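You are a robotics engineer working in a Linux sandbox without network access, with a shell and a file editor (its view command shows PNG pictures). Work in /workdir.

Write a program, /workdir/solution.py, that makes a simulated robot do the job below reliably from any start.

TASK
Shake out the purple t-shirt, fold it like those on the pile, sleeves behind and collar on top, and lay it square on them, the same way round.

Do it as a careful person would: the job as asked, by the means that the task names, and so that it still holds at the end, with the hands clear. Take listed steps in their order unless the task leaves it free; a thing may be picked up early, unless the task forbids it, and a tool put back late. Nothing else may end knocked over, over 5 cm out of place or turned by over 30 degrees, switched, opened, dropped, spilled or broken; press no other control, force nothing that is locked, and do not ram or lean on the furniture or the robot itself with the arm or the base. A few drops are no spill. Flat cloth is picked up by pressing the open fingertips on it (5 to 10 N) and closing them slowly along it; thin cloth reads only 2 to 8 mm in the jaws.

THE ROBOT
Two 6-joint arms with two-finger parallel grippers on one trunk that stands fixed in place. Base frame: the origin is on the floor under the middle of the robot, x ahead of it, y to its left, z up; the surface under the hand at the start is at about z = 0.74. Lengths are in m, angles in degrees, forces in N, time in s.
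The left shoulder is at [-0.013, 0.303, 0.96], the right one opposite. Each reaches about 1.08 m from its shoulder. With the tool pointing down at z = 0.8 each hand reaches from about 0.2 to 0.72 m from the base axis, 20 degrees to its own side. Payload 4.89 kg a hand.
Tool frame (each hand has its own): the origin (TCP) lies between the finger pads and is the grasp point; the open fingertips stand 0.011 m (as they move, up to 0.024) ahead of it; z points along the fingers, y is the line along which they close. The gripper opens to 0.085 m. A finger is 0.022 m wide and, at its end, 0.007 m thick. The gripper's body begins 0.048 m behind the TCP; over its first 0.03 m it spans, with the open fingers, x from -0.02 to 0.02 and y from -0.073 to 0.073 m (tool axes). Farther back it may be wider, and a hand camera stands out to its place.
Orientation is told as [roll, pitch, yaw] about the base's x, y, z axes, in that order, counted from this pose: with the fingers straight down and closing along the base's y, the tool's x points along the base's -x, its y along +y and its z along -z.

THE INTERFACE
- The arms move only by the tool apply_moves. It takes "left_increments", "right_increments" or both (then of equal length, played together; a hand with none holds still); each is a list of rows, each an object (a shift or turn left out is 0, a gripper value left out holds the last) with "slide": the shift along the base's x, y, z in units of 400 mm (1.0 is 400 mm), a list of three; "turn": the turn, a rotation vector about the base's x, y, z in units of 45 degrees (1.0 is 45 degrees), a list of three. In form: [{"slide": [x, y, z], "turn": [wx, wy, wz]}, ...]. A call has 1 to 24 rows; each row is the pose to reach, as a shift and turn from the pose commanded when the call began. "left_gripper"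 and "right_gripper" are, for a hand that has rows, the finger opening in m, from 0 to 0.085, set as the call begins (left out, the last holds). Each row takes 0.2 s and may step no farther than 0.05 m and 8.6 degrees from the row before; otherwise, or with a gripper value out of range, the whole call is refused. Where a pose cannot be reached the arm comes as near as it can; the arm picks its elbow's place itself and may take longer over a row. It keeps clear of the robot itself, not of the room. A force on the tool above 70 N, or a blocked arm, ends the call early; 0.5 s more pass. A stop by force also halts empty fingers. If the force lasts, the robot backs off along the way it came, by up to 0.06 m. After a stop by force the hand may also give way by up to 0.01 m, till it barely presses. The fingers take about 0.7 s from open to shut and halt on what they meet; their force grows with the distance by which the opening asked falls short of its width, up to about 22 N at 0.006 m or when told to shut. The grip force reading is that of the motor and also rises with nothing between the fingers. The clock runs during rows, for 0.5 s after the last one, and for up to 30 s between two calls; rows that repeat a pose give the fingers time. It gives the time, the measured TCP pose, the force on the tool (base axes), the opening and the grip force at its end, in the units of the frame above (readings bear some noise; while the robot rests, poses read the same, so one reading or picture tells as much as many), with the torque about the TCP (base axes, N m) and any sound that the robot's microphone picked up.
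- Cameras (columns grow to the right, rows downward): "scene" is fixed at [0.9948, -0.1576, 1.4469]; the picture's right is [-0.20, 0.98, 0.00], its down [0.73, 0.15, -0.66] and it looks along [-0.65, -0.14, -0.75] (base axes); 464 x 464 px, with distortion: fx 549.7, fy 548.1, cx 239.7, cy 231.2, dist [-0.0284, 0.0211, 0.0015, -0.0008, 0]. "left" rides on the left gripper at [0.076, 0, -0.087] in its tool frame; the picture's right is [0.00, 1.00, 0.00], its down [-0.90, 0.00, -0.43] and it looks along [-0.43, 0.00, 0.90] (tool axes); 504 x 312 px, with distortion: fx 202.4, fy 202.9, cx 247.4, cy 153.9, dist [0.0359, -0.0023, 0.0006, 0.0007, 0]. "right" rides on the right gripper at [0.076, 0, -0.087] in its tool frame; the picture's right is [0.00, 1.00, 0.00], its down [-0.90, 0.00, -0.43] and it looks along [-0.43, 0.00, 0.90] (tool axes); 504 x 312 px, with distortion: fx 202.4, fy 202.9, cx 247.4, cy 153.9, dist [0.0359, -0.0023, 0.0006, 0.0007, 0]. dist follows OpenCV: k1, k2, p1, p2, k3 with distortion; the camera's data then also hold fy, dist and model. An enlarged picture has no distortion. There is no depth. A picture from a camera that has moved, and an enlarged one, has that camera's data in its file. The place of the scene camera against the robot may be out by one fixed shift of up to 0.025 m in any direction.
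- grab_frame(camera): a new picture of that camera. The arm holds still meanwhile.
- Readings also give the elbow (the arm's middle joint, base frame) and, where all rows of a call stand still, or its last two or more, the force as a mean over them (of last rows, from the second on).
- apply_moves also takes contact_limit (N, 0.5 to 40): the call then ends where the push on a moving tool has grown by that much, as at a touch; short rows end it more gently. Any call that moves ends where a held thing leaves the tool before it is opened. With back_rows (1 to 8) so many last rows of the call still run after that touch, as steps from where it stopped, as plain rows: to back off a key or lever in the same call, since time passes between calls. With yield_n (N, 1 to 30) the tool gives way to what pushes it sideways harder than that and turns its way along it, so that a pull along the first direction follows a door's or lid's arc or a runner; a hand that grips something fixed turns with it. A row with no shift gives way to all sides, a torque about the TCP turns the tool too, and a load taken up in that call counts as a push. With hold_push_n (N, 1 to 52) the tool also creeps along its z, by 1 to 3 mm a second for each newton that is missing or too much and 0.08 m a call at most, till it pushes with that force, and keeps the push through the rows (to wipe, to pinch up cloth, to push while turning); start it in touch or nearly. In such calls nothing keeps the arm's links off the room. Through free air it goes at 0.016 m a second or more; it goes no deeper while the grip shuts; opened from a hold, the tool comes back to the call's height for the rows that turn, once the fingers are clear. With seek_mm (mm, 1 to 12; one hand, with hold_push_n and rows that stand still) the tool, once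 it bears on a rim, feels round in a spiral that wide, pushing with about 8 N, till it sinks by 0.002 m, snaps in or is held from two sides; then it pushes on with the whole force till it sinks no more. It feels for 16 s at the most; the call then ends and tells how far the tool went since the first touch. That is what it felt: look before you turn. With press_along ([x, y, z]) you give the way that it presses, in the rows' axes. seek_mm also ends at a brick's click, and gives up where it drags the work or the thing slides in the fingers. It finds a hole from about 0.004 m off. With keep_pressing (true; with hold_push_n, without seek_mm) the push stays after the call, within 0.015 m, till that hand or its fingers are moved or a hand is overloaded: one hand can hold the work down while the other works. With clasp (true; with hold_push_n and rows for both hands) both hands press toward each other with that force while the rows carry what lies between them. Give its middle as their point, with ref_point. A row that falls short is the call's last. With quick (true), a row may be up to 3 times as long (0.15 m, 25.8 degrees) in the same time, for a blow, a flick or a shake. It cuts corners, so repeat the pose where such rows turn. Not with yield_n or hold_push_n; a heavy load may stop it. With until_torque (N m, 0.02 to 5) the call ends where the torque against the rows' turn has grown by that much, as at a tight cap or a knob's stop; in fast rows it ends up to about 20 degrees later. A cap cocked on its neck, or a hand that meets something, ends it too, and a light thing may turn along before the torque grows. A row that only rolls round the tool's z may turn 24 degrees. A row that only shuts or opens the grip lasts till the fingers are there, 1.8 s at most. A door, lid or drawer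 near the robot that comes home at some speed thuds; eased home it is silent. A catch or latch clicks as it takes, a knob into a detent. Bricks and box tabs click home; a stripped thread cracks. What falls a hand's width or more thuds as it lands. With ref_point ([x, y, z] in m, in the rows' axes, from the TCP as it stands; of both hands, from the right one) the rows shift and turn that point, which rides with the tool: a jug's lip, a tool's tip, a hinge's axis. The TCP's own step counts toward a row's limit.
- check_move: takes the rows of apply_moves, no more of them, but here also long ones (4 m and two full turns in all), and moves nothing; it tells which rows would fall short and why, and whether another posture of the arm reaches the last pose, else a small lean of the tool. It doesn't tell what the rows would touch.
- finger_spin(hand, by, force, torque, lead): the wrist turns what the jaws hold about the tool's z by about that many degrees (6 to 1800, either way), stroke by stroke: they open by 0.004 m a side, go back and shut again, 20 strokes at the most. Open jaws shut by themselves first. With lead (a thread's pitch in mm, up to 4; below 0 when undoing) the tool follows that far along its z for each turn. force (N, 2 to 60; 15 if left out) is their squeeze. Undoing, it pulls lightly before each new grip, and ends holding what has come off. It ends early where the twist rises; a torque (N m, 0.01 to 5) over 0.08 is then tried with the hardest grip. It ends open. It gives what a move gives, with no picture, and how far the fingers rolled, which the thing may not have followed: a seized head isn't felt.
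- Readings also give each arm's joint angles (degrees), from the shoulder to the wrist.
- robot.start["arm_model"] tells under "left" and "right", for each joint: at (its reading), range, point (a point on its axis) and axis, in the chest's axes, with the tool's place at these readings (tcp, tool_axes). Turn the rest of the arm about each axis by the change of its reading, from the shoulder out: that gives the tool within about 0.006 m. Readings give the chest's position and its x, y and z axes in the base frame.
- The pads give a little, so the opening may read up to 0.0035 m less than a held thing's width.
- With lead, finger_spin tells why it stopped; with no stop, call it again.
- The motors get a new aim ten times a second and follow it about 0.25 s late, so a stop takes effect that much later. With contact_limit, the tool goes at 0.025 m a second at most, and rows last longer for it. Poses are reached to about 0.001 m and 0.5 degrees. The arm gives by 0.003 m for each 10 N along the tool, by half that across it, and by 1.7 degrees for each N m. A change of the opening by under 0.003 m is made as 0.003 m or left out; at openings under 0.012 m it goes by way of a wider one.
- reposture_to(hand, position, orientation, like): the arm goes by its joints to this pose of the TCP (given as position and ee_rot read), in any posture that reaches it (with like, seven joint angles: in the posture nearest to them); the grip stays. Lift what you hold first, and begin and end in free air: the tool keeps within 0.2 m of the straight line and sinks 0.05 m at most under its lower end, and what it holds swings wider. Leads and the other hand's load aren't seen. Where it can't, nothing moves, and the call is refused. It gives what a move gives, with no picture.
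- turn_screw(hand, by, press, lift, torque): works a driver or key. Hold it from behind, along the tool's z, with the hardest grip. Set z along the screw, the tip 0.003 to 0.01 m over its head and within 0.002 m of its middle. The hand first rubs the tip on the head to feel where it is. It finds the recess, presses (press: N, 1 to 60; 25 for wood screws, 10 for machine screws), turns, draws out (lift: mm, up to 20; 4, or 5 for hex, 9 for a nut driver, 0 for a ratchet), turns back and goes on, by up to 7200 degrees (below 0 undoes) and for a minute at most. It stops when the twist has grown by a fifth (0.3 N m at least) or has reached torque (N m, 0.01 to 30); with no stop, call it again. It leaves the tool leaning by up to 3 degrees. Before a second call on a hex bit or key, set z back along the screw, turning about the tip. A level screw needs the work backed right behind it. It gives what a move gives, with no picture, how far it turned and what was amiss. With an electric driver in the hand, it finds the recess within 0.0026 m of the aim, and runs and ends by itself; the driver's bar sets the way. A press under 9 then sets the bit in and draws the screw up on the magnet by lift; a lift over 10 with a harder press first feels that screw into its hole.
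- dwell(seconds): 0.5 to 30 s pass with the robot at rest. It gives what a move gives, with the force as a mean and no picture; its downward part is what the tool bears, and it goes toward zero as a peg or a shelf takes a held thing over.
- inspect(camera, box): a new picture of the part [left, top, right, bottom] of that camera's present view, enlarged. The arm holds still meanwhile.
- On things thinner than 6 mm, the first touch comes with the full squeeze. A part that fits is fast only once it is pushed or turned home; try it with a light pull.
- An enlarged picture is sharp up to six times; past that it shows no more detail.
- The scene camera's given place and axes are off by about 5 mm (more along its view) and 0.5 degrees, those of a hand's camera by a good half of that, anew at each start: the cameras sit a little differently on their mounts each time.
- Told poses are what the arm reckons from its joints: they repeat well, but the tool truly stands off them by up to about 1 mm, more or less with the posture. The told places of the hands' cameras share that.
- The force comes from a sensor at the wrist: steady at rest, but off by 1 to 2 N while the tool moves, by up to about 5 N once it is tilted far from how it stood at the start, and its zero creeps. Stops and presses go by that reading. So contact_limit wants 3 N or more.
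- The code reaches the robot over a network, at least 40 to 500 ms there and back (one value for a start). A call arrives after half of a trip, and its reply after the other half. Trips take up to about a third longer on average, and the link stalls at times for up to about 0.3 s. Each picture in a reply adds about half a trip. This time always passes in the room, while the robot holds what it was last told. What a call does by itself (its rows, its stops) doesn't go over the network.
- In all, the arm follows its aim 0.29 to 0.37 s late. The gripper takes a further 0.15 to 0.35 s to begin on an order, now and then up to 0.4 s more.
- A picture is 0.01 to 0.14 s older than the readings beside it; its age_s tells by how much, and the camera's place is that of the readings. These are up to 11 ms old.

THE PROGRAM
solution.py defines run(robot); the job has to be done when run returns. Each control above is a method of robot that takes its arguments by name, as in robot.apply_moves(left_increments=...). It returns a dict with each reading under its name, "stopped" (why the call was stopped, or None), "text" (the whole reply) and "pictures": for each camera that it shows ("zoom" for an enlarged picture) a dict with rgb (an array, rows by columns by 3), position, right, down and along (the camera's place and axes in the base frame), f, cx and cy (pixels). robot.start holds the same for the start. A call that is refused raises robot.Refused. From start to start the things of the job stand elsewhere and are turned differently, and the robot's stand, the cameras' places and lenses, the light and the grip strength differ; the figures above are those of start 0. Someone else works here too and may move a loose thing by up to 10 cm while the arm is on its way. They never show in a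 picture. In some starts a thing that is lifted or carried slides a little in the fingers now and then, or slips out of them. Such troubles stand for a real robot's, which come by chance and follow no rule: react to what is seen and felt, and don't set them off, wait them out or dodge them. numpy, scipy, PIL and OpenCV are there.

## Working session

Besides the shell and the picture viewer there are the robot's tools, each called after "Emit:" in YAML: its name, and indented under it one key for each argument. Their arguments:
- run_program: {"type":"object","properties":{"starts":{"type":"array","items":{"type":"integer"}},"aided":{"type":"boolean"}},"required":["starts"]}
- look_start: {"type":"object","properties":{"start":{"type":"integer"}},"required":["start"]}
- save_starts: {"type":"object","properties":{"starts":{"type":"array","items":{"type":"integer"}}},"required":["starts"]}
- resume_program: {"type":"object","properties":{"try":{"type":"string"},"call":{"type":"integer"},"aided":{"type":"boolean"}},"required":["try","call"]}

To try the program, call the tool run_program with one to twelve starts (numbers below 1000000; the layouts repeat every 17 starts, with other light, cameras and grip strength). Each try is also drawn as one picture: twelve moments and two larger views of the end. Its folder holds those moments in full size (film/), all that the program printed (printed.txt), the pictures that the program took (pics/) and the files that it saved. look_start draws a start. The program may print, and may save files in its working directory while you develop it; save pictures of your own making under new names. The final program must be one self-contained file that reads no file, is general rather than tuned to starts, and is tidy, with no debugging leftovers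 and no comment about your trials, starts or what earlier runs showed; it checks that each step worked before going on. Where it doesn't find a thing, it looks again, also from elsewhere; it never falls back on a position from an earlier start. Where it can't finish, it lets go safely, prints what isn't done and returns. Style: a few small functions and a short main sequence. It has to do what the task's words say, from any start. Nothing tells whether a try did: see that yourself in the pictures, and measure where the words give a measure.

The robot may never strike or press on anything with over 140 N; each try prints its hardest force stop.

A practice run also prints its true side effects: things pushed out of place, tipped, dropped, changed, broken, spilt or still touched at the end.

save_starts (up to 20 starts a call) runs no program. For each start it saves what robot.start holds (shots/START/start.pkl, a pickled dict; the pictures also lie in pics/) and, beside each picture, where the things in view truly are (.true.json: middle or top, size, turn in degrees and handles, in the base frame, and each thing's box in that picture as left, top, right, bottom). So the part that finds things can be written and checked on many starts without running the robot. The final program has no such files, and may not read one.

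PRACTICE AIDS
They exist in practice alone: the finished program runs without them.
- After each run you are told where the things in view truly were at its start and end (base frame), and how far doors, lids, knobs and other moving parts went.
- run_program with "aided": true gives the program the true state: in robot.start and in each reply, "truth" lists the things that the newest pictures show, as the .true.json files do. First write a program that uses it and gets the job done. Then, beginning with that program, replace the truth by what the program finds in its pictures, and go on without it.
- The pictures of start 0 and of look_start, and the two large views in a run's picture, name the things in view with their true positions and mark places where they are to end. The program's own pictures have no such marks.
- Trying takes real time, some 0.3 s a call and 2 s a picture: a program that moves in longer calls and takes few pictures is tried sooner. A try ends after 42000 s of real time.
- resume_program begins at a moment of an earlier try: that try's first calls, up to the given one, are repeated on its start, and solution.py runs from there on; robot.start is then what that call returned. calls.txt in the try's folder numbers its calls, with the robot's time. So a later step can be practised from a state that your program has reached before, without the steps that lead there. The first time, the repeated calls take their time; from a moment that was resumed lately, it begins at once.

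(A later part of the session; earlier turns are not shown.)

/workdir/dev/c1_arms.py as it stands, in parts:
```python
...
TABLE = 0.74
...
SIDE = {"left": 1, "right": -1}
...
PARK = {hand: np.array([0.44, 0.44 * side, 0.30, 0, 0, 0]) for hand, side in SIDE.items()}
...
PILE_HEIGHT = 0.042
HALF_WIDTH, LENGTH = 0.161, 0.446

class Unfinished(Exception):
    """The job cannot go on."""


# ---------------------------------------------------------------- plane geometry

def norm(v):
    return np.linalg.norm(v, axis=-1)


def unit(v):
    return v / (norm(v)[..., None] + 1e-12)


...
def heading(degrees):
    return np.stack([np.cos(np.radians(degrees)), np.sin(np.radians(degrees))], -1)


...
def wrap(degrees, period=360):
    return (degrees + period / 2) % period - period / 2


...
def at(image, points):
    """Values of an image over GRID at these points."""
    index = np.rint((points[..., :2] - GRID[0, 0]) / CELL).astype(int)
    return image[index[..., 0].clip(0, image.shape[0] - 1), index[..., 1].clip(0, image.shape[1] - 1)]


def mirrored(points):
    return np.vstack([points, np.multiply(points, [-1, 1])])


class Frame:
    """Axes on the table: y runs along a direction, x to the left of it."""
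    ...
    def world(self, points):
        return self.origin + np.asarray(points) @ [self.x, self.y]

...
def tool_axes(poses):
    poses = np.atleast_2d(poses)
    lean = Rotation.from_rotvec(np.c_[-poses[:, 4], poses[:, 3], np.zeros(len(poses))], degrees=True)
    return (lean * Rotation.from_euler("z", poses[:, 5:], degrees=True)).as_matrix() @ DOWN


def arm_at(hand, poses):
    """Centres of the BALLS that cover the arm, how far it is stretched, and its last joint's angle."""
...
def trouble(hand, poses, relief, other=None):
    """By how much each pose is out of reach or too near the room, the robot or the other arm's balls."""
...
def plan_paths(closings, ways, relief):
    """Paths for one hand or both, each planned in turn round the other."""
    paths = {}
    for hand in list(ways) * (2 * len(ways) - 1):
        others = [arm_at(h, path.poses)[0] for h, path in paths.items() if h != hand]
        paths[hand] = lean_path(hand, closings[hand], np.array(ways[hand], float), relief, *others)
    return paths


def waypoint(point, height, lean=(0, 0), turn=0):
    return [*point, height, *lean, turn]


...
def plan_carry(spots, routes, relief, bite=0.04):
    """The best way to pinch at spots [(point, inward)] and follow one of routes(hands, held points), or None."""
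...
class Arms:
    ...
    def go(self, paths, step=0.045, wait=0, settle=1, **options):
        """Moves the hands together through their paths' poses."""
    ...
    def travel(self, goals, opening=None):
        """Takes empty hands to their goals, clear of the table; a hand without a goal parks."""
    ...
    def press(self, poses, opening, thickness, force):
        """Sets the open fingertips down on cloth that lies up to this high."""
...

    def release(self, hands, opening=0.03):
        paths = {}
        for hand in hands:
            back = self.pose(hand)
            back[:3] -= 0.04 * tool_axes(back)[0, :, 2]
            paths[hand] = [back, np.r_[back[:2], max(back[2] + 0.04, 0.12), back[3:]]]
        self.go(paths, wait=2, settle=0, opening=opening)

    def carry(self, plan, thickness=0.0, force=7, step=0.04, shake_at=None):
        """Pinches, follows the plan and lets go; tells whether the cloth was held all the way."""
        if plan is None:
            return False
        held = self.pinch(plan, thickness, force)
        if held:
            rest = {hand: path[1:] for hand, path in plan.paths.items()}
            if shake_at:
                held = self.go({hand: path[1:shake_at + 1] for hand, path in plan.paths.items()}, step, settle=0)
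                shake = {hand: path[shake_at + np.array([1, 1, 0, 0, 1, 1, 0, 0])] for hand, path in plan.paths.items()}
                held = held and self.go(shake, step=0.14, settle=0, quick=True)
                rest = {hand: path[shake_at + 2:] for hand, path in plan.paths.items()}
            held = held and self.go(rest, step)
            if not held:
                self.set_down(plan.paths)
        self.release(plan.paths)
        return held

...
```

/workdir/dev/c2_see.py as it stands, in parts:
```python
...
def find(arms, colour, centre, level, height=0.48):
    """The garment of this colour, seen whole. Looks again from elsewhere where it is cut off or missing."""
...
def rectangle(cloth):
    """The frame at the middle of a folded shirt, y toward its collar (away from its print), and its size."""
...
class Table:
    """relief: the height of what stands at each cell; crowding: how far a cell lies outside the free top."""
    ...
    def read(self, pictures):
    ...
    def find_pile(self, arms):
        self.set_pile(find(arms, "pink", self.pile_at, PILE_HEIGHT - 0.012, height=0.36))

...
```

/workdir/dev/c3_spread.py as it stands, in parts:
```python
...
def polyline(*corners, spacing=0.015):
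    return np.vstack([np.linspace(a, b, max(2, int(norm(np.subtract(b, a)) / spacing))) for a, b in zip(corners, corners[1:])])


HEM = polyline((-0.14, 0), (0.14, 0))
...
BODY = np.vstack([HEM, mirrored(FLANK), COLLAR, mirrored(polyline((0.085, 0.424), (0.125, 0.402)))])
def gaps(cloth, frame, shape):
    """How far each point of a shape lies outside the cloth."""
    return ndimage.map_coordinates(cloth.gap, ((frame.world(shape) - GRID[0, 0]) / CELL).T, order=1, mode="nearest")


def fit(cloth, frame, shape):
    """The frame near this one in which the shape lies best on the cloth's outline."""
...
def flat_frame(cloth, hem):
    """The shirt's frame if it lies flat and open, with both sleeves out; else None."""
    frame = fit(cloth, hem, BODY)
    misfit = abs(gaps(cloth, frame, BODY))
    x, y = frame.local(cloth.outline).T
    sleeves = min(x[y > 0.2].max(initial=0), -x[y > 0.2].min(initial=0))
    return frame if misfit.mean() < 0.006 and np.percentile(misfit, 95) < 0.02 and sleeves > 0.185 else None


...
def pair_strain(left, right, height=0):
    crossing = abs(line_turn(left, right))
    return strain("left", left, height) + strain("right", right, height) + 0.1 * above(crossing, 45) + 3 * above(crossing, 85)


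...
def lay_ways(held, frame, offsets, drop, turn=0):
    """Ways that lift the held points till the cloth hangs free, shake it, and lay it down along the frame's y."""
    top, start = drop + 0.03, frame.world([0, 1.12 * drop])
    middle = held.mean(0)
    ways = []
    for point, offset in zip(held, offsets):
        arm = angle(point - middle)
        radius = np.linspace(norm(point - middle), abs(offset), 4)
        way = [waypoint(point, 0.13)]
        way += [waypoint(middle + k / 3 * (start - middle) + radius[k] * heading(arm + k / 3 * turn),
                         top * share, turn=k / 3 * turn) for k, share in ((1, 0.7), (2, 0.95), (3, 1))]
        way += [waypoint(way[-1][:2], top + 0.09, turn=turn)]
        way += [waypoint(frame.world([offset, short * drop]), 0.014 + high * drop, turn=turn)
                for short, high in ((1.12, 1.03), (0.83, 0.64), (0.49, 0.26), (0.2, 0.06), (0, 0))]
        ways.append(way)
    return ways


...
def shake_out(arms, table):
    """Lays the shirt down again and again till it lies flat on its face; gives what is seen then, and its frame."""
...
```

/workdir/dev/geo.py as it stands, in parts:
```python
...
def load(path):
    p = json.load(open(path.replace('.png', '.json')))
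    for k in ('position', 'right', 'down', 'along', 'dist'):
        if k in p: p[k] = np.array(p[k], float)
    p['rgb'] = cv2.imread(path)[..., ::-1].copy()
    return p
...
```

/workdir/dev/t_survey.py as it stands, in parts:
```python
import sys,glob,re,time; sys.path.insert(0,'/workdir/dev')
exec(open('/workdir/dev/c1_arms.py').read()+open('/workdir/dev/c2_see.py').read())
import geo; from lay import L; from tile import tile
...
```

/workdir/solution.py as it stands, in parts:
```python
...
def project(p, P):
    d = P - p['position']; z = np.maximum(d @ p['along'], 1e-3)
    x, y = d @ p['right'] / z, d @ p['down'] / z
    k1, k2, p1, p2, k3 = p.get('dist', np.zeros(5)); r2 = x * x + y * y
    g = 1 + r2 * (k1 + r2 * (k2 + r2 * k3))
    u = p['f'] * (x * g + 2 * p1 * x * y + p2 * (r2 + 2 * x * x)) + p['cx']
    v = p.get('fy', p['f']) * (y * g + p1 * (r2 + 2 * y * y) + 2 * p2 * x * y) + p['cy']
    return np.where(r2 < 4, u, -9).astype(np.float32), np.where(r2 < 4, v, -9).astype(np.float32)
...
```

View /workdir/v/a.png

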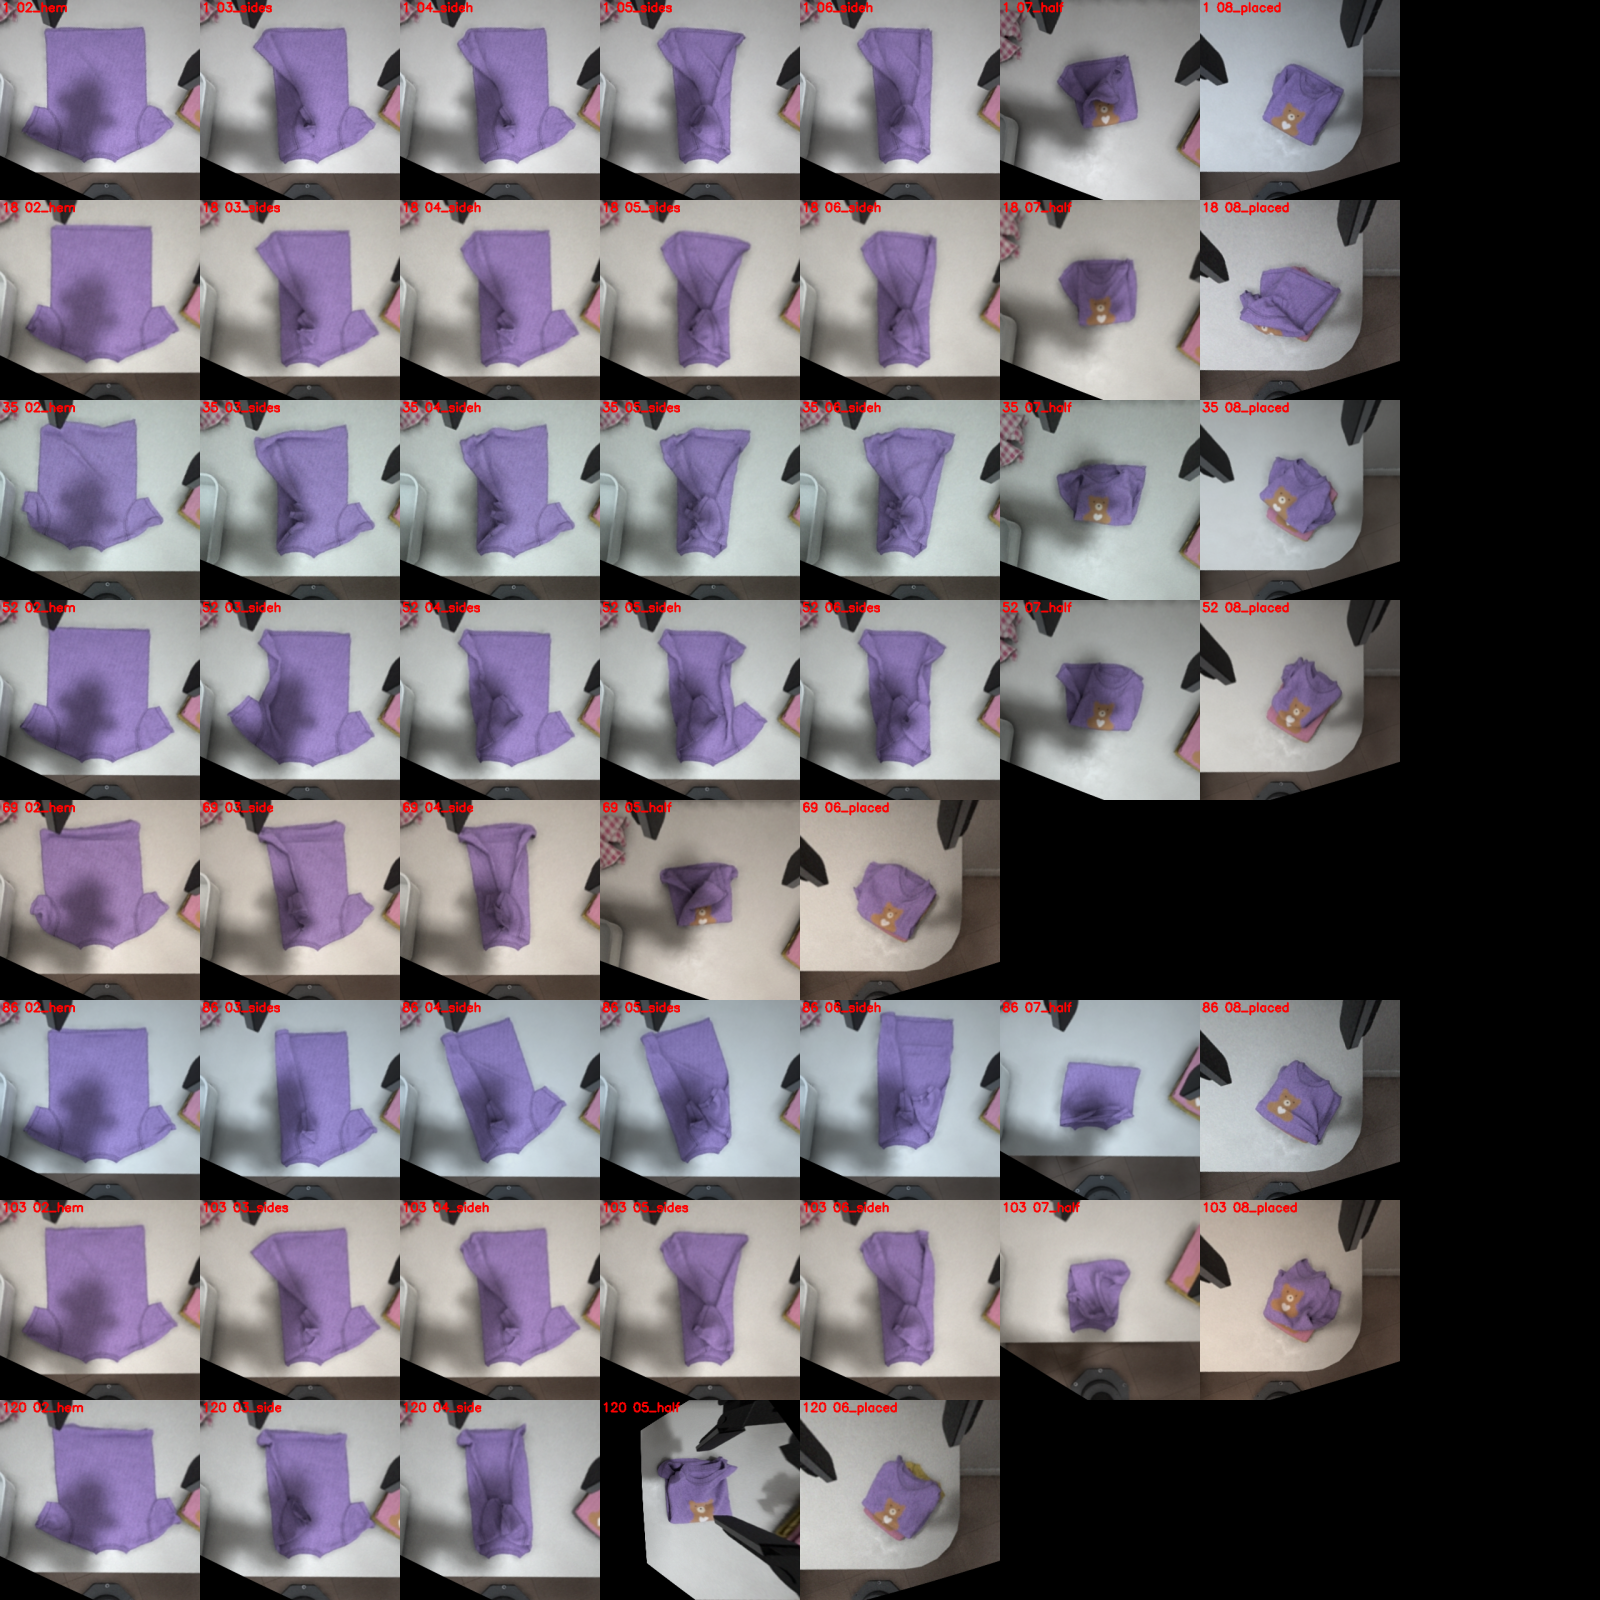

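```bash
cd /workdir; cat > dev/c4_fold.py <<'EOF'


# ---------------------------------------------------------------- folding

FOLD_LINE = 0.092


def arc(start, end, top, height, lean):
    """A way that turns cloth over from one point to another."""
    return [waypoint(start + k * (end - start), 0.004 + k * height + top * (1 - abs(2 * k - 1) ** 1.5),
                     k * lean * unit(end - start)) for k in np.arange(1, 7) / 6]


def follow(arms, cloth, frame, side):
    """Looks at the shirt again and finds its frame by the part of the outline that was left alone."""
    still = frame.local(cloth.outline[::4])
    still = still[side * still[:, 0] < 0.04]
    now = find(arms, "purple", frame.world([0, LENGTH / 2]), 0.008)
    shifts = [0, now.points.mean(0) - cloth.points.mean(0)]
    frames = [fit(now, Frame(frame.origin + shift, frame.angle), still) for shift in shifts]
    frame = min(frames, key=lambda found: abs(gaps(now, found, still)).mean())
    if abs(gaps(now, frame, still)).mean() > 0.008:
        raise Spoiled("the shirt slid out of shape")
    return now, frame


def flap_spot(cloth, frame, side, zone):
    """Where to take hold of a side's hem corner or sleeve, and how far that part sticks out over the fold line."""
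    points = frame.local(cloth.outline) * [side, 1]
    points = points[points[:, 1] < 0.16] if zone == "hem" else points[points[:, 1] >= 0.16]
    excess = points[:, 0].max() - FOLD_LINE
    if zone == "hem":
        points = points[points[:, 0] > FOLD_LINE + 0.5 * excess] if excess > 0 else points
        spot = points[np.argmax(points @ [1, -0.7])] + [-V["inset"], 0.012]
    else:
        spot = points[points[:, 0] > FOLD_LINE + excess - 0.012].mean(0) - [0.012, 0]
    return frame.world(spot * [side, 1]), excess


def fold_in(arms, table, frame, side, spots):
    """Turns the cloth at these spots over the fold line of that side."""
    def routes(hands, held):
        ways = []
        for point, (x, y) in zip(held, frame.local(held) * [side, 1]):
            goal = [side * min(2 * FOLD_LINE + 0.01 - x, V["reach"]), y if y > 0.1 else 0.012]
            ways.append(arc(point, frame.world(goal), V["top"] * max(x - FOLD_LINE, 0.04), 0.022 if y > 0.1 else 0.012, V["lean"]))
        yield 0, ways

    return arms.carry(plan_carry([(spot, -side * frame.x) for spot in spots], routes, table.relief, V["bite"]), step=0.035)


def fold_sides(arms, table, cloth, frame):
    """Folds both sides with their sleeves onto the back; gives what is seen then, and the frame."""
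    for side in (1, -1):
        for zones in V["order"]:
            spots = [spot for spot, excess in (flap_spot(cloth, frame, side, zone) for zone in zones) if excess > 0.018]
            if spots:
                fold_in(arms, table, frame, side, spots)
                cloth, frame = follow(arms, cloth, frame, side)
    return cloth, frame


def fold_in_half(arms, table, cloth, frame):
    """Brings the shoulders over to the hem, so that the collar and the print face up."""
    def routes(hands, held):
        yield 0, [arc(point, frame.world([x, length - 0.012 - y]), 0.12, 0.038, 40) for point, (x, y) in zip(held, frame.local(held))]

    for depth in (0.015, 0.022, 0.03):
        frame = fit(cloth, frame, np.vstack([HEM * 0.4, mirrored(polyline((FOLD_LINE, 0.04), (FOLD_LINE, 0.38)))]))
        x, y = frame.local(cloth.points).T
        length = y[abs(x) < 0.07].max()
        spots = [(frame.world([place, y[abs(x - place) < 0.008].max() - depth]), -frame.y) for place in (0.066, -0.066)]
        held = arms.carry(plan_carry(spots, routes, table.relief), thickness=0.006, force=9)
        cloth = find(arms, "purple", frame.world([0, LENGTH / (4 if held else 2)]), 0.014)
        if held:
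            return cloth
        if np.ptp(frame.local(cloth.outline)[:, 1]) < length - 0.03:
            break
    raise Spoiled("the shirt could not be folded in half")


# ---------------------------------------------------------------- laying it on the pile

def staging(table):
    """A place beside the pile where the folded shirt lies the same way round and both hands reach it."""
    frame = Frame([0, 0], table.pile.angle)
    crowding = at(table.crowding, table.spots[:, None] + frame.world(mirrored([[0.11, 0.13], [0.11, 0], [0.11, -0.13]])))
    cost = 3000 * crowding.max(1) + 100 * norm(table.spots - table.pile.world([0.3, 0]))
    cost += pair_strain(*(table.spots + frame.world([-0.08, y]) for y in (-0.09, 0.09)))
    return Frame(table.spots[cost.argmin()], frame.angle)


def slide(arms, table, package, goal):
    """Slides and turns the folded shirt on the table under the open fingertips of one hand."""
    turn, options = wrap(goal.angle - package.angle), []
    for hand, yaw, lean in itertools.product(SIDE, np.arange(-360, 360, 45) + package.angle, (0, 20, -20, 35, -35)):
        path = np.array([waypoint(package.origin + k * (goal.origin - package.origin), 0.005, lean * heading(yaw + k * turn),
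                                  yaw + k * turn) for k in np.linspace(0, 1, 7)])
        options.append((trouble(hand, path, table.relief).max() + abs(lean) / 5000 + abs(yaw + turn / 2) / 1e5, hand, path))
    cost, hand, path = min(options, key=lambda option: option[0])
    if cost < 0.03 and arms.press({hand: path[0]}, 0.085, 0.02, V["twist_force"]):
        path[:, 2] = arms.pose(hand)[2]
        arms.go({hand: path[1:]}, step=0.02, hold_push_n=V["twist_force"], press_along=[0, 0, -1])
    arms.travel({})


def lay_on_pile(arms, table, package, size):
    """Draws the folded shirt by its right edge onto the pile; tells whether it was held all the way."""
    def routes(hands, held):
        ways, turn, depth = [], wrap(pile.angle - package.angle), size[0] - 0.033
        for point, local in zip(held, package.local(held)):
            start = pile.world([depth + 0.07, 0])
            way = [waypoint(point - 0.01 * package.x, 0.06)]
            way += [waypoint(Frame(package.origin + k * (start - package.origin), package.angle + k * turn).world(local),
                             0.06 + 0.06 * k, turn=k * turn) for k in (0.33, 0.67, 1)]
            way += [waypoint(pile.world(local + [short, 0]), height, -pile.x * 40 * (1 - short / depth), turn)
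                    for short, height in ((depth - 0.05, 0.125), (0.04, 0.10), (0, 0.075))]
            ways.append(way)
        yield 0, ways

    pile, (right, near) = table.pile, -size / 2
    collar_end = package.world([right + 0.013, -near - 0.035]), package.x
    for fold_end, inward in (([right + 0.013, near + 0.025], package.x), ([right + 0.04, near + 0.013], package.y),
                             ([right + 0.07, near + 0.013], package.y), ([right + 0.1, near + 0.013], package.y)):
        plan = plan_carry([(package.world(fold_end), inward), collar_end], routes, table.relief)
        if plan:
            return arms.carry(plan, thickness=0.014, force=12, step=0.035)
    return False


def put_on_pile(arms, table, cloth):
    for _ in range(3):
        package, size = rectangle(cloth)
        goal = staging(table)
        if abs(wrap(goal.angle - package.angle)) > V["twist_from"]:
            slide(arms, table, package, goal)
            cloth = find(arms, "purple", goal.origin, 0.014)
            package, size = rectangle(cloth)
        table.find_pile(arms)
        if lay_on_pile(arms, table, package, size):
            return find(arms, "purple", table.pile.origin, PILE_HEIGHT + 0.014)
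        cloth = find(arms, "purple", package.origin, 0.014)
    raise Spoiled("the folded shirt could not be taken to the pile")


def run(robot):
    arms = Arms(robot)
    try:
        table = Table(arms)
        cloth, frame = shake_out(arms, table)
        cloth, frame = fold_sides(arms, table, cloth, frame)
        cloth = fold_in_half(arms, table, cloth, frame)
        put_on_pile(arms, table, cloth)
    except Unfinished as reason:
        print("Not done:", reason)
    arms.travel({}, opening=0.085)
EOF
python3 - <<'EOF'
import re
p='/workdir/dev/c1_arms.py'; s=open(p).read()
s=s.replace('''class Unfinished(Exception):
    """The job cannot go on."""
''','''class Unfinished(Exception):
    """The job cannot go on."""


class Spoiled(Unfinished):
    """The shirt has to be shaken out anew."""
''')
s=s.replace('''    """Paths for one hand or both, each planned in turn round the other."""
    paths = {}
    for hand in list(ways) * (2 * len(ways) - 1):
        others = [arm_at(h, path.poses)[0] for h, path in paths.items() if h != hand]
''','''    """Paths for one hand or both, each planned in turn round the other."""
    paths = {}
    parked = [arm_at(hand, [PARK[hand]] * len(*ways.values()))[0] for hand in SIDE if hand not in ways]
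    for hand in list(ways) * (2 * len(ways) - 1):
        others = parked + [arm_at(h, path.poses)[0] for h, path in paths.items() if h != hand]
''')
s=s.replace('''    def release(self, hands, opening=0.03):
        paths = {}
        for hand in hands:
            back = self.pose(hand)
            back[:3] -= 0.04 * tool_axes(back)[0, :, 2]
            paths[hand] = [back, np.r_[back[:2], max(back[2] + 0.04, 0.12), back[3:]]]
        self.go(paths, wait=2, settle=0, opening=opening)
''','''    def release(self, paths, brush):
        """Opens the fingers and rises, first going on by the brush length so that they stroke the pinched fold flat."""
        away = {}
        for hand, path in paths.items():
            pose = self.pose(hand) + np.r_[brush * unit(path[-1, :2] - path[-2, :2]), 0.006, 0, 0, 0]
            away[hand] = [pose, np.r_[pose[:2], max(pose[2] + 0.05, 0.1), pose[3:]]]
        self.go(away, step=0.03, wait=2, settle=0, opening=0.03)
''')
s=s.replace("        self.release(plan.paths)\n        return held","        self.release(plan.paths, V['brush'] * held)\n        return held")
open(p,'w').write(s)
p='/workdir/dev/c3_spread.py'; s=open(p).read()
s=s.replace("misfit.mean() < 0.006 and np.percentile(misfit, 95) < 0.02","misfit.mean() < 0.008 and np.percentile(misfit, 95) < 0.025")
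s=s.replace("start = drop + 0.03, frame.world([0, 1.12 * drop])","start = drop + 0.03, frame.world([0, 1.12 * drop])")
open(p,'w').write(s)
EOF
cat > dev/hook.py <<'EOF'


# ================= development hook
import time, traceback
V = dict(order=[["hem"], ["sleeve"], ["hem"], ["sleeve"]], inset=0.012, reach=0.05, top=0.7, lean=45, bite=0.04, brush=0.04,
         twist_force=8, twist_from=45, cap=420)
_log = open("log.txt", "w"); _S = SimpleNamespace(k=0, arms=None, pic=None, truth=None, tag="", cpu=time.process_time())
def _r(x): return np.round(np.asarray(x, float), 3).tolist()
def say(*a):
    print(f"{_S.arms.reading['clock']:6.1f}" if _S.arms else "", *a, file=_log, flush=True)
class _Robot:
    def __init__(s, r): s.r, s.start, s.n, s.Refused = r, r.start, 0, r.Refused
    def apply_moves(s, **a):
        out = s.r.apply_moves(**a); s.n += 1
        if out["stopped"]: say("   STOP", s.n, str(out["stopped"])[:150])
        if out["clock"] > V["cap"]: V["cap"] = 1e9; raise Unfinished("cap")
        return out
    def grab_frame(s, **a):
        out = s.r.grab_frame(**a); s.n += 1; _S.pic = out["pictures"][a["camera"]]; _S.truth = out.get("truth"); return out
def _ortho(p, c, z, half=.33, res=.0015, frame=None):
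    g = np.stack(np.meshgrid(np.arange(half, -half, -res), np.arange(half, -half, -res)), -1)
    ray = np.dstack([Frame(c, frame or 0).world(g), np.full(g.shape[:2], TABLE + z)]) - p["position"]
    d = np.maximum(ray @ p["along"], 1e-3); x, y = ray @ p["right"] / d, ray @ p["down"] / d
    k1, k2, p1, p2, k3 = p.get("dist", np.zeros(5)); r2 = np.minimum(x * x + y * y, 4); q = 1 + r2 * (k1 + r2 * k2)
    return cv2.remap(np.ascontiguousarray(p["rgb"]), np.float32(p["f"] * x * q + p["cx"]), np.float32(p.get("fy", p["f"]) * y * q + p["cy"]), cv2.INTER_CUBIC)[..., ::-1]
def _wrap(name, after=None, owner=None):
    f = getattr(owner, name) if owner else globals()[name]
    def g(*a, **k):
        if name in _TAGS: _S.tag = _TAGS[name]; say(name, "call", _S.arms.robot.n)
        out = f(*a, **k)
        if after: after(out, *a, **k)
        return out
    setattr(owner, name, g) if owner else globals().__setitem__(name, g)
_TAGS = dict(draw_out="draw", lay_by_tips="tips", lay_by_hem="hem", fold_in="side", fold_in_half="half", slide="slide", lay_on_pile="placed")
def _found(c, arms, colour, centre, level, height=None):
    if colour == "purple":
        _S.k += 1; cv2.imwrite(f"v{_S.k:02d}_{_S.tag}.png", _ortho(_S.pic, c.points.mean(0), level))
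    t = [t for t in _S.truth or [] if colour in t["name"] and "shirt" in t["name"]]
    say("  see", colour, _S.k, "call", arms.robot.n, _r(c.points.mean(0)), "area", round(c.area, 4), "emblem", round(len(c.emblem) * .04), "whole", c.whole, *[{k: v for k, v in x.items() if k not in ("name", "box")} for x in t[:1]])
def _plan(p, spots, *a, **k):
    cpu = time.process_time(); _S.cpu, d = cpu, cpu - _S.cpu
    say("  plan", _r([s[0] for s in spots]), p and (round(p.cost), [(_r(n.origin), round(n.angle)) for n in p.note]), "cpu", round(d, 1))
    for h, path in (p.paths.items() if p else []):
        say("     ", h, "closing", round(p.pinches[h].closing), "from", _r(path[0]), "to", _r(path[-1]), "leans", np.round(norm(path[:, 3:5])).astype(int).tolist())
def _pinched(ok, arms, plan, *a):
    say("  pinch", ok, *[(h, arms.reading[h + "_gripper_width"], _r((arms.pose(h) - plan.paths[h][0])[:3]), _r(arms.reading[h + "_ft_force"])) for h in plan.paths])
_release = Arms.release
def _rel(self, paths, *a, **k):
    say("  release", *[(h, self.reading[h + "_gripper_width"], _r((self.pose(h) - paths[h][-1])[:3])) for h in paths]); return _release(self, paths, *a, **k)
Arms.release = _rel
for _n in _TAGS: _wrap(_n)
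_wrap("find", _found); _wrap("plan_carry", _plan); _wrap("pinch", _pinched, Arms)
_wrap("travel", lambda ok, arms, goals, *a, **k: ok or say("   TRAVEL FAILED", {h: (_r(g), _r(arms.pose(h))) for h, g in goals.items()}), Arms)
_wrap("find_hem", lambda o, c: say("  hem", o[0] and (_r(o[0].origin), round(o[0].angle)), round(o[1], 4)))
_wrap("flat_frame", lambda o, c, h: say("  flat", o and (_r(o.origin), round(o.angle)), _r(np.percentile(abs(gaps(c, fit(c, h, BODY), BODY)), [50, 95])), _r(np.ptp(h.local(c.outline), axis=0))))
_wrap("rectangle", lambda o, c: say("  rect", _r(o[0].origin), round(o[0].angle, 1), _r(o[1]), "extent", _r([o[0].local(c.outline).min(0), o[0].local(c.outline).max(0)])))
_wrap("flap_spot", lambda o, c, f, s, z: say("  flap", s, z, _r(f.local(o[0])), round(o[1], 3)))
_wrap("follow", lambda o, *a: say("  frame", _r(o[1].origin), round(o[1].angle, 1)))
_init = Arms.__init__
def _ini(self, robot): _init(self, robot); _S.arms = self
Arms.__init__ = _ini
_run = run
def run(robot):
    sc = robot.start["pictures"]["scene"]
    V.update(VARIANTS.get(str(round(float(sc["f"]) + float(sc["position"][0]), 3)), {})); say(V)
    try: _run(_Robot(robot))
    except Exception:
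        say(traceback.format_exc()); print("CRASH", traceback.format_exc()[-300:])
    say("end")
EOF
cat > dev/mock2.py <<'EOF'
"""kinematic mock: real survey pictures, then a scripted drawn shirt; checks planners and bugs"""
import sys, os, glob, pickle, json, time, numpy as np, cv2, importlib.util
sys.path.insert(0,'/workdir/dev'); import geo, mock1; from lay import L
from scipy.spatial.transform import Rotation as Rot
FLAT=mock1.FLAT; R0=mock1.R0
k=int(sys.argv[1]); os.makedirs(f'/tmp/mock/{k}',exist_ok=True); os.chdir(f'/tmp/mock/{k}')
sp=importlib.util.spec_from_file_location('m','/workdir/solution.py'); m=importlib.util.module_from_spec(sp); sp.loader.exec_module(m)
d=[d for d in sorted(glob.glob('/workdir/runs/01[12]_start*')) if int(d.split('start')[1])%17==k][0]
P=[geo.load(f) for f in sorted(f for f in glob.glob(d+'/pics/*.png') if '000_' not in f)]
pk=L[k]['folded pink t-shirt']; PILE=m.Frame(pk['centre'][:2],pk['yaw']+90); RECT=np.array([(.09,-.11),(.09,.11),(-.09,.11),(-.09,-.11)])
W=dict(poly=None,frame=None,bear=None,q=[P[0],P[3],P[1],P[4]])
class Robot(mock1.Robot):
    def apply_moves(s,**a): return dict(super().apply_moves(**a),stopped=None)
    def grab_frame(s,camera):
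        if W['q']: return dict(pictures={camera:W['q'].pop(0)})
        p=dict(s.start['pictures'][camera]); R=Rot.from_euler('xyz',s.st[camera+'_ee_rot'],degrees=True).as_matrix()@R0
        p.update(position=s.st[camera+'_position']+R@[.076,0,-.087],right=R@[0,1,0],down=R@[-.903,0,-.43],along=R@[-.43,0,.903])
        im=np.full((312,504,3),170,np.uint8)
        def draw(f,q,z,c):
            q=np.vstack([np.linspace(a,b,8) for a,b in zip(q,np.roll(q,-1,0))])
            cv2.fillPoly(im,[np.nan_to_num(geo.project(p,np.c_[f.world(q),np.full(len(q),.74+z)])).round().astype(np.int32)],c)
        B=RECT*.3+[0,-.06]; draw(PILE,RECT,.03,(200,110,150)); draw(PILE,B,.03,(200,130,60))
        if W['poly'] is None:
            if m._S.tag=='' and W.get('pile'): return dict(pictures={camera:P[0]})
            W['pile']=1
        else:
            draw(W['frame'],W['poly'],.008,(135,100,180))
            if W['bear'] is not None: draw(W['frame'],B+W['bear'],.008,(200,130,60))
        p['rgb']=im; return dict(pictures={camera:p})
def after(name,fn):
    f=getattr(m,name)
    def g(*a,**k):
        t=time.time(); o=f(*a,**k); fn(o,*a); print(f'{name}:{bool(o)}:{time.time()-t:.0f}s',end=' '); return o
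    setattr(m,name,g)
def drawn(o,*a):
    if o: W.update(frame=o,poly=np.array([(0,-.03),(.04,.02),(.09,.2),(.06,.36),(0,.47),(-.07,.35),(-.05,.2),(-.03,.02)]),bear=None)
def tips(o,*a):
    if o: W.update(frame=m.Frame(o.world([0,.33]),o.angle+180),poly=np.minimum(FLAT,[1,.36]),bear=np.array([0,.25]) if len(sys.argv)>2 else None)
def hem(o,*a):
    if o: W.update(frame=m.Frame(o.world([0,-.03]),o.angle),poly=FLAT.copy(),bear=None); print('lay',round(m.wrap(o.angle-a[1].frame.angle)),a[1].frame.local(o.origin).round(2),end=' ')
def side(o,arms,table,frame,side,spots):
    q=np.vstack([np.linspace(a,b,6) for a,b in zip(W['poly'],np.roll(W['poly'],-1,0))]) if len(W['poly'])<20 else W['poly']
    for s in spots if o else []:
        z=(q[:,1]<.17) if frame.local(s)[1]<.16 else q[:,1]>=.17; q[z&(side*q[:,0]>.092),0]=side*.092
    W['poly']=q
after('draw_out',drawn); after('lay_by_tips',tips); after('lay_by_hem',hem); after('fold_in',side)
_c=m.Arms.carry
def carry(s,plan,*a,**k):
    o=_c(s,plan,*a,**k)
    if o and m._S.tag=='half': W.update(frame=m.Frame(W['frame'].world([0,.1]),W['frame'].angle+180),poly=RECT,bear=np.zeros(2))
    if o and m._S.tag=='placed': W.update(frame=PILE); print([int(m.norm(p[-1,3:5])) for p in plan.paths.values()],round(plan.cost),end=' ')
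    return o
m.Arms.carry=carry
after('slide',lambda o,a,t,p,g:W.update(frame=g)); after('lay_on_pile',lambda *a:0); after('fold_in_half',lambda *a:0)
r=Robot(int(d.split('start')[1]) if os.path.exists('/workdir/shots/'+d.split('start')[1]) else k,None); r.start['pictures']={c:geo.load(f'{d}/pics/000_{c}.png') for c in ('scene','left','right')}
print(k,end=' '); m.run(r); print('clock',r.st['clock'])
EOF
cat > dev/b.py <<'EOF'
import sys; sys.path.insert(0,'/workdir/dev'); import mk
F=['c1_arms.py','c2_see.py','c3_spread.py','c4_fold.py','hook.py']
def build(V={},extra=[]): mk.build(F+extra,V)
if __name__=='__main__': build()
EOF
python3 dev/b.py; export OMP_NUM_THREADS=1; python3 dev/mock2.py 1 & python3 dev/mock2.py 6; wait; cat /tmp/mock/6/log.txt | cut -c1-220
```

```text
[]
6 draw_out:True:1s lay 80 [-0.2   0.19] lay_by_hem:True:2s fold_in:True:0s fold_in:True:0s fold_in:True:0s fold_in:True:0s fold_in_half:True:1s slide:False:0s [30, 8] 263 lay_on_pile:True:1s clock 189.1
1 draw_out:True:1s lay 0 [-0.08  0.03] lay_by_hem:True:4s fold_in:True:0s fold_in:True:0s fold_in:True:0s fold_in:True:0s fold_in_half:True:1s slide:False:0s [30, 49] 72 lay_on_pile:True:2s clock 208.9
 {'order': [['hem'], ['sleeve'], ['hem'], ['sleeve']], 'inset': 0.012, 'reach': 0.05, 'top': 0.7, 'lean': 45, 'bite': 0.04, 'brush': 0.04, 'twist_force': 8, 'twist_from': 45, 'cap': 420}
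   4.8   see purple 1 call 3 [0.695, -0.256] area 0.0292 emblem 0 whole True
  14.0   see pink 1 call 11 [0.38, -0.522] area 0.0416 emblem 39 whole True
  14.0   rect [0.38, -0.522] -33.0 [0.185, 0.225] extent [[-0.095, -0.116], [0.097, 0.116]]
  16.5   see purple 2 call 13 [0.696, -0.256] area 0.0297 emblem 0 whole True
  16.5   hem ([0.624, -0.265], 1) 0.0278
  16.5   flat None [0.129, 0.148] [0.232, 0.179]
  16.5 draw_out call 13
  16.5   plan [[0.657, -0.356]] (2, [([0.704, -0.076], 256)]) cpu 3.9
  16.5       right closing 48 from [0.657, -0.356, 0.0, 0.0, 0.0, -42.106] to [0.704, -0.076, 0.014, 0.0, 0.0, -42.106] leans [0, 0, 0, 0, 0, 0, 0, 0, 0, 0, 0]
  23.7   pinch True ('right', 0.002, [0.013, 0.015, 0.018], [0.0, 0.0, 0.0])
  35.4   release ('right', 0.002, [0.0, -0.0, -0.0])
  40.4   see purple 3 call 23 [0.657, -0.295] area 0.0518 emblem 0 whole True
  40.4   hem ([0.594, -0.282], -21) 0.0079
  40.4   flat None [0.126, 0.171] [0.498, 0.147]
  40.4 lay_by_hem call 23
  40.4   plan [[0.715, -0.062], [0.604, -0.525]] (360, [([0.528, -0.38], 36)]) cpu 2.1
  40.4       left closing -21 from [0.715, -0.062, 0.0, 0.0, 0.0, -111.086] to [0.442, -0.26, 0.014, 0.0, 0.0, -61.835] leans [0, 0, 6, 19, 27, 36, 25, 12, 6, 0, 0]
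  40.4       right closing -21 from [0.604, -0.525, 0.0, 0.0, 0.0, 68.914] to [0.614, -0.5, 0.014, 0.0, 0.0, 118.165] leans [0, 0, 6, 19, 46, 57, 46, 19, 6, 0, 0]
  47.6   pinch True ('left', 0.002, [0.019, -0.007, 0.01], [0.0, 0.0, 0.0]) ('right', 0.002, [0.019, -0.007, 0.01], [0.0, 0.0, 0.0])
  59.5   release ('left', 0.002, [0.0, -0.0, -0.0]) ('right', 0.002, [0.0, 0.0, -0.0])
  69.9   see purple 4 call 36 [0.683, -0.269] area 0.1535 emblem 0 whole True
  69.9   hem ([0.502, -0.4], 36) 0.0016
  69.9   flat ([0.507, -0.395], 36) [0.003, 0.007] [0.495, 0.454]
  69.9   flap 1 hem [0.153, 0.012] 0.073
  69.9 fold_in call 36
  69.9   plan [[0.427, -0.265]] (6, []) cpu 0.4
  69.9       right closing -54 from [0.427, -0.265, 0.0, 0.0, 0.0, 36.101] to [0.488, -0.347, 0.016, 24.747, -33.935, 36.101] leans [0, 6, 12, 24, 30, 36, 42]
  76.7   pinch True ('right', 0.002, [0.012, -0.016, 0.006], [0.0, 0.0, 0.0])
  79.2   release ('right', 0.002, [0.0, 0.0, 0.0])
  84.0   see purple 5 call 44 [0.7, -0.272] area 0.1396 emblem 0 whole True
  84.0   frame [0.507, -0.395] 35.8
  84.0   flap 1 sleeve [0.228, 0.327] 0.153
  84.0 fold_in call 44
  84.0   plan [[0.639, -0.019]] (6, []) cpu 0.3
  84.0       right closing -54 from [0.639, -0.019, 0.0, 0.0, 0.0, 35.834] to [0.78, -0.214, 0.026, 24.588, -34.05, 35.834] leans [0, 6, 12, 24, 30, 36, 42]
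  90.8   pinch True ('right', 0.002, [0.012, -0.016, 0.006], [0.0, 0.0, 0.0])
  94.3   release ('right', 0.002, [0.0, 0.0, 0.0])
  99.1   see purple 6 call 52 [0.706, -0.303] area 0.1178 emblem 0 whole True
  99.1   frame [0.508, -0.396] 35.9
  99.1   flap 1 hem [0.083, 0.009] 0.004
  99.1   flap 1 sleeve [0.082, 0.296] 0.004
  99.1   flap -1 hem [-0.15, 0.01] 0.071
  99.1 fold_in call 52
  99.1   plan [[0.605, -0.511]] (7, []) cpu 0.2
  99.1       right closing 126 from [0.605, -0.511, 0.0, 0.0, 0.0, 35.901] to [0.547, -0.429, 0.016, -24.628, 34.021, 35.901] leans [0, 6, 12, 24, 30, 36, 42]
 105.9   pinch True ('right', 0.002, [-0.012, 0.016, 0.006], [0.0, 0.0, 0.0])
 108.4   release ('right', 0.002, [0.0, 0.0, 0.0])
 113.2   see purple 7 call 60 [0.713, -0.284] area 0.1051 emblem 0 whole True
 113.2   frame [0.507, -0.395] 35.9
 113.2   flap -1 sleeve [-0.228, 0.325] 0.155
 113.2 fold_in call 60
 113.2   plan [[0.905, -0.389]] (6, []) cpu 0.2
 113.2       right closing 126 from [0.905, -0.389, 0.0, 0.0, 0.0, 35.897] to [0.762, -0.192, 0.026, -24.626, 34.023, 35.897] leans [0, 6, 12, 24, 30, 36, 42]
 120.0   pinch True ('right', 0.002, [-0.012, 0.016, 0.006], [0.0, 0.0, 0.0])
 123.5   release ('right', 0.002, [0.0, -0.0, -0.0])
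 128.3   see purple 8 call 68 [0.681, -0.27] area 0.0833 emblem 0 whole True
 128.3   frame [0.507, -0.395] 36.1
 128.3   flap -1 hem [-0.082, 0.021] 0.004
 128.3   flap -1 sleeve [-0.083, 0.296] 0.006
 128.3 fold_in_half call 68
 128.3   plan [[0.812, -0.094], [0.89, -0.201]] (115, []) cpu 1.0
 128.3       left closing -104 from [0.812, -0.094, 0.0, -34.906, 8.806, -14.158] to [0.486, -0.342, 0.042, -29.141, -17.4, -14.158] leans [36, 19, 17, 22, 25, 34, 34]
 128.3       right closing -144 from [0.89, -0.201, 0.0, 0.0, 0.0, 125.842] to [0.563, -0.437, 0.042, -0.538, -29.995, 125.842] leans [0, 13, 25, 35, 35, 30, 30]
 135.9   pinch True ('left', 0.002, [-0.004, -0.015, 0.018], [0.0, 0.0, 0.0]) ('right', 0.002, [-0.016, -0.012, 0.012], [0.0, 0.0, 0.0])
 140.0   release ('left', 0.002, [0.0, -0.0, -0.0]) ('right', 0.002, [0.0, 0.0, -0.0])
 148.5   see purple 9 call 77 [0.584, -0.339] area 0.0407 emblem 38 whole True
 148.5   rect [0.584, -0.339] -144.0 [0.182, 0.223] extent [[-0.093, -0.113], [0.093, 0.112]]
 148.5 slide call 77
 163.9   see purple 10 call 84 [0.623, -0.252] area 0.0408 emblem 37 whole True
 163.9   rect [0.623, -0.252] -34.0 [0.183, 0.222] extent [[-0.093, -0.113], [0.094, 0.113]]
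 166.4   see pink 10 call 86 [0.38, -0.522] area 0.0416 emblem 40 whole True
 166.4   rect [0.38, -0.522] -32.0 [0.185, 0.224] extent [[-0.094, -0.113], [0.095, 0.114]]
 166.4 lay_on_pile call 86
 166.4   plan [[0.508, -0.269], [0.643, -0.36]] (263, []) cpu 1.4
 166.4       left closing 56 from [0.508, -0.269, 0.0, 0.0, 0.0, -34.0] to [0.276, -0.526, 0.075, 21.75, 21.516, -32.0] leans [0, 0, 0, 8, 17, 27, 31, 31]
 166.4       right closing 56 from [0.643, -0.36, 0.0, 14.923, -10.065, -34.0] to [0.414, -0.612, 0.075, 1.619, -8.329, -32.0] leans [18, 18, 18, 12, 6, 8, 8, 8]
 174.2   pinch True ('left', 0.002, [0.011, 0.017, 0.02], [0.0, 0.0, 0.0]) ('right', 0.002, [0.011, 0.017, 0.023], [0.0, 0.0, 0.0])
 178.5   release ('left', 0.002, [-0.0, -0.0, -0.0]) ('right', 0.002, [-0.0, -0.0, -0.0])
 186.8   see purple 11 call 95 [0.371, -0.519] area 0.0352 emblem 32 whole True
 189.1 end
```

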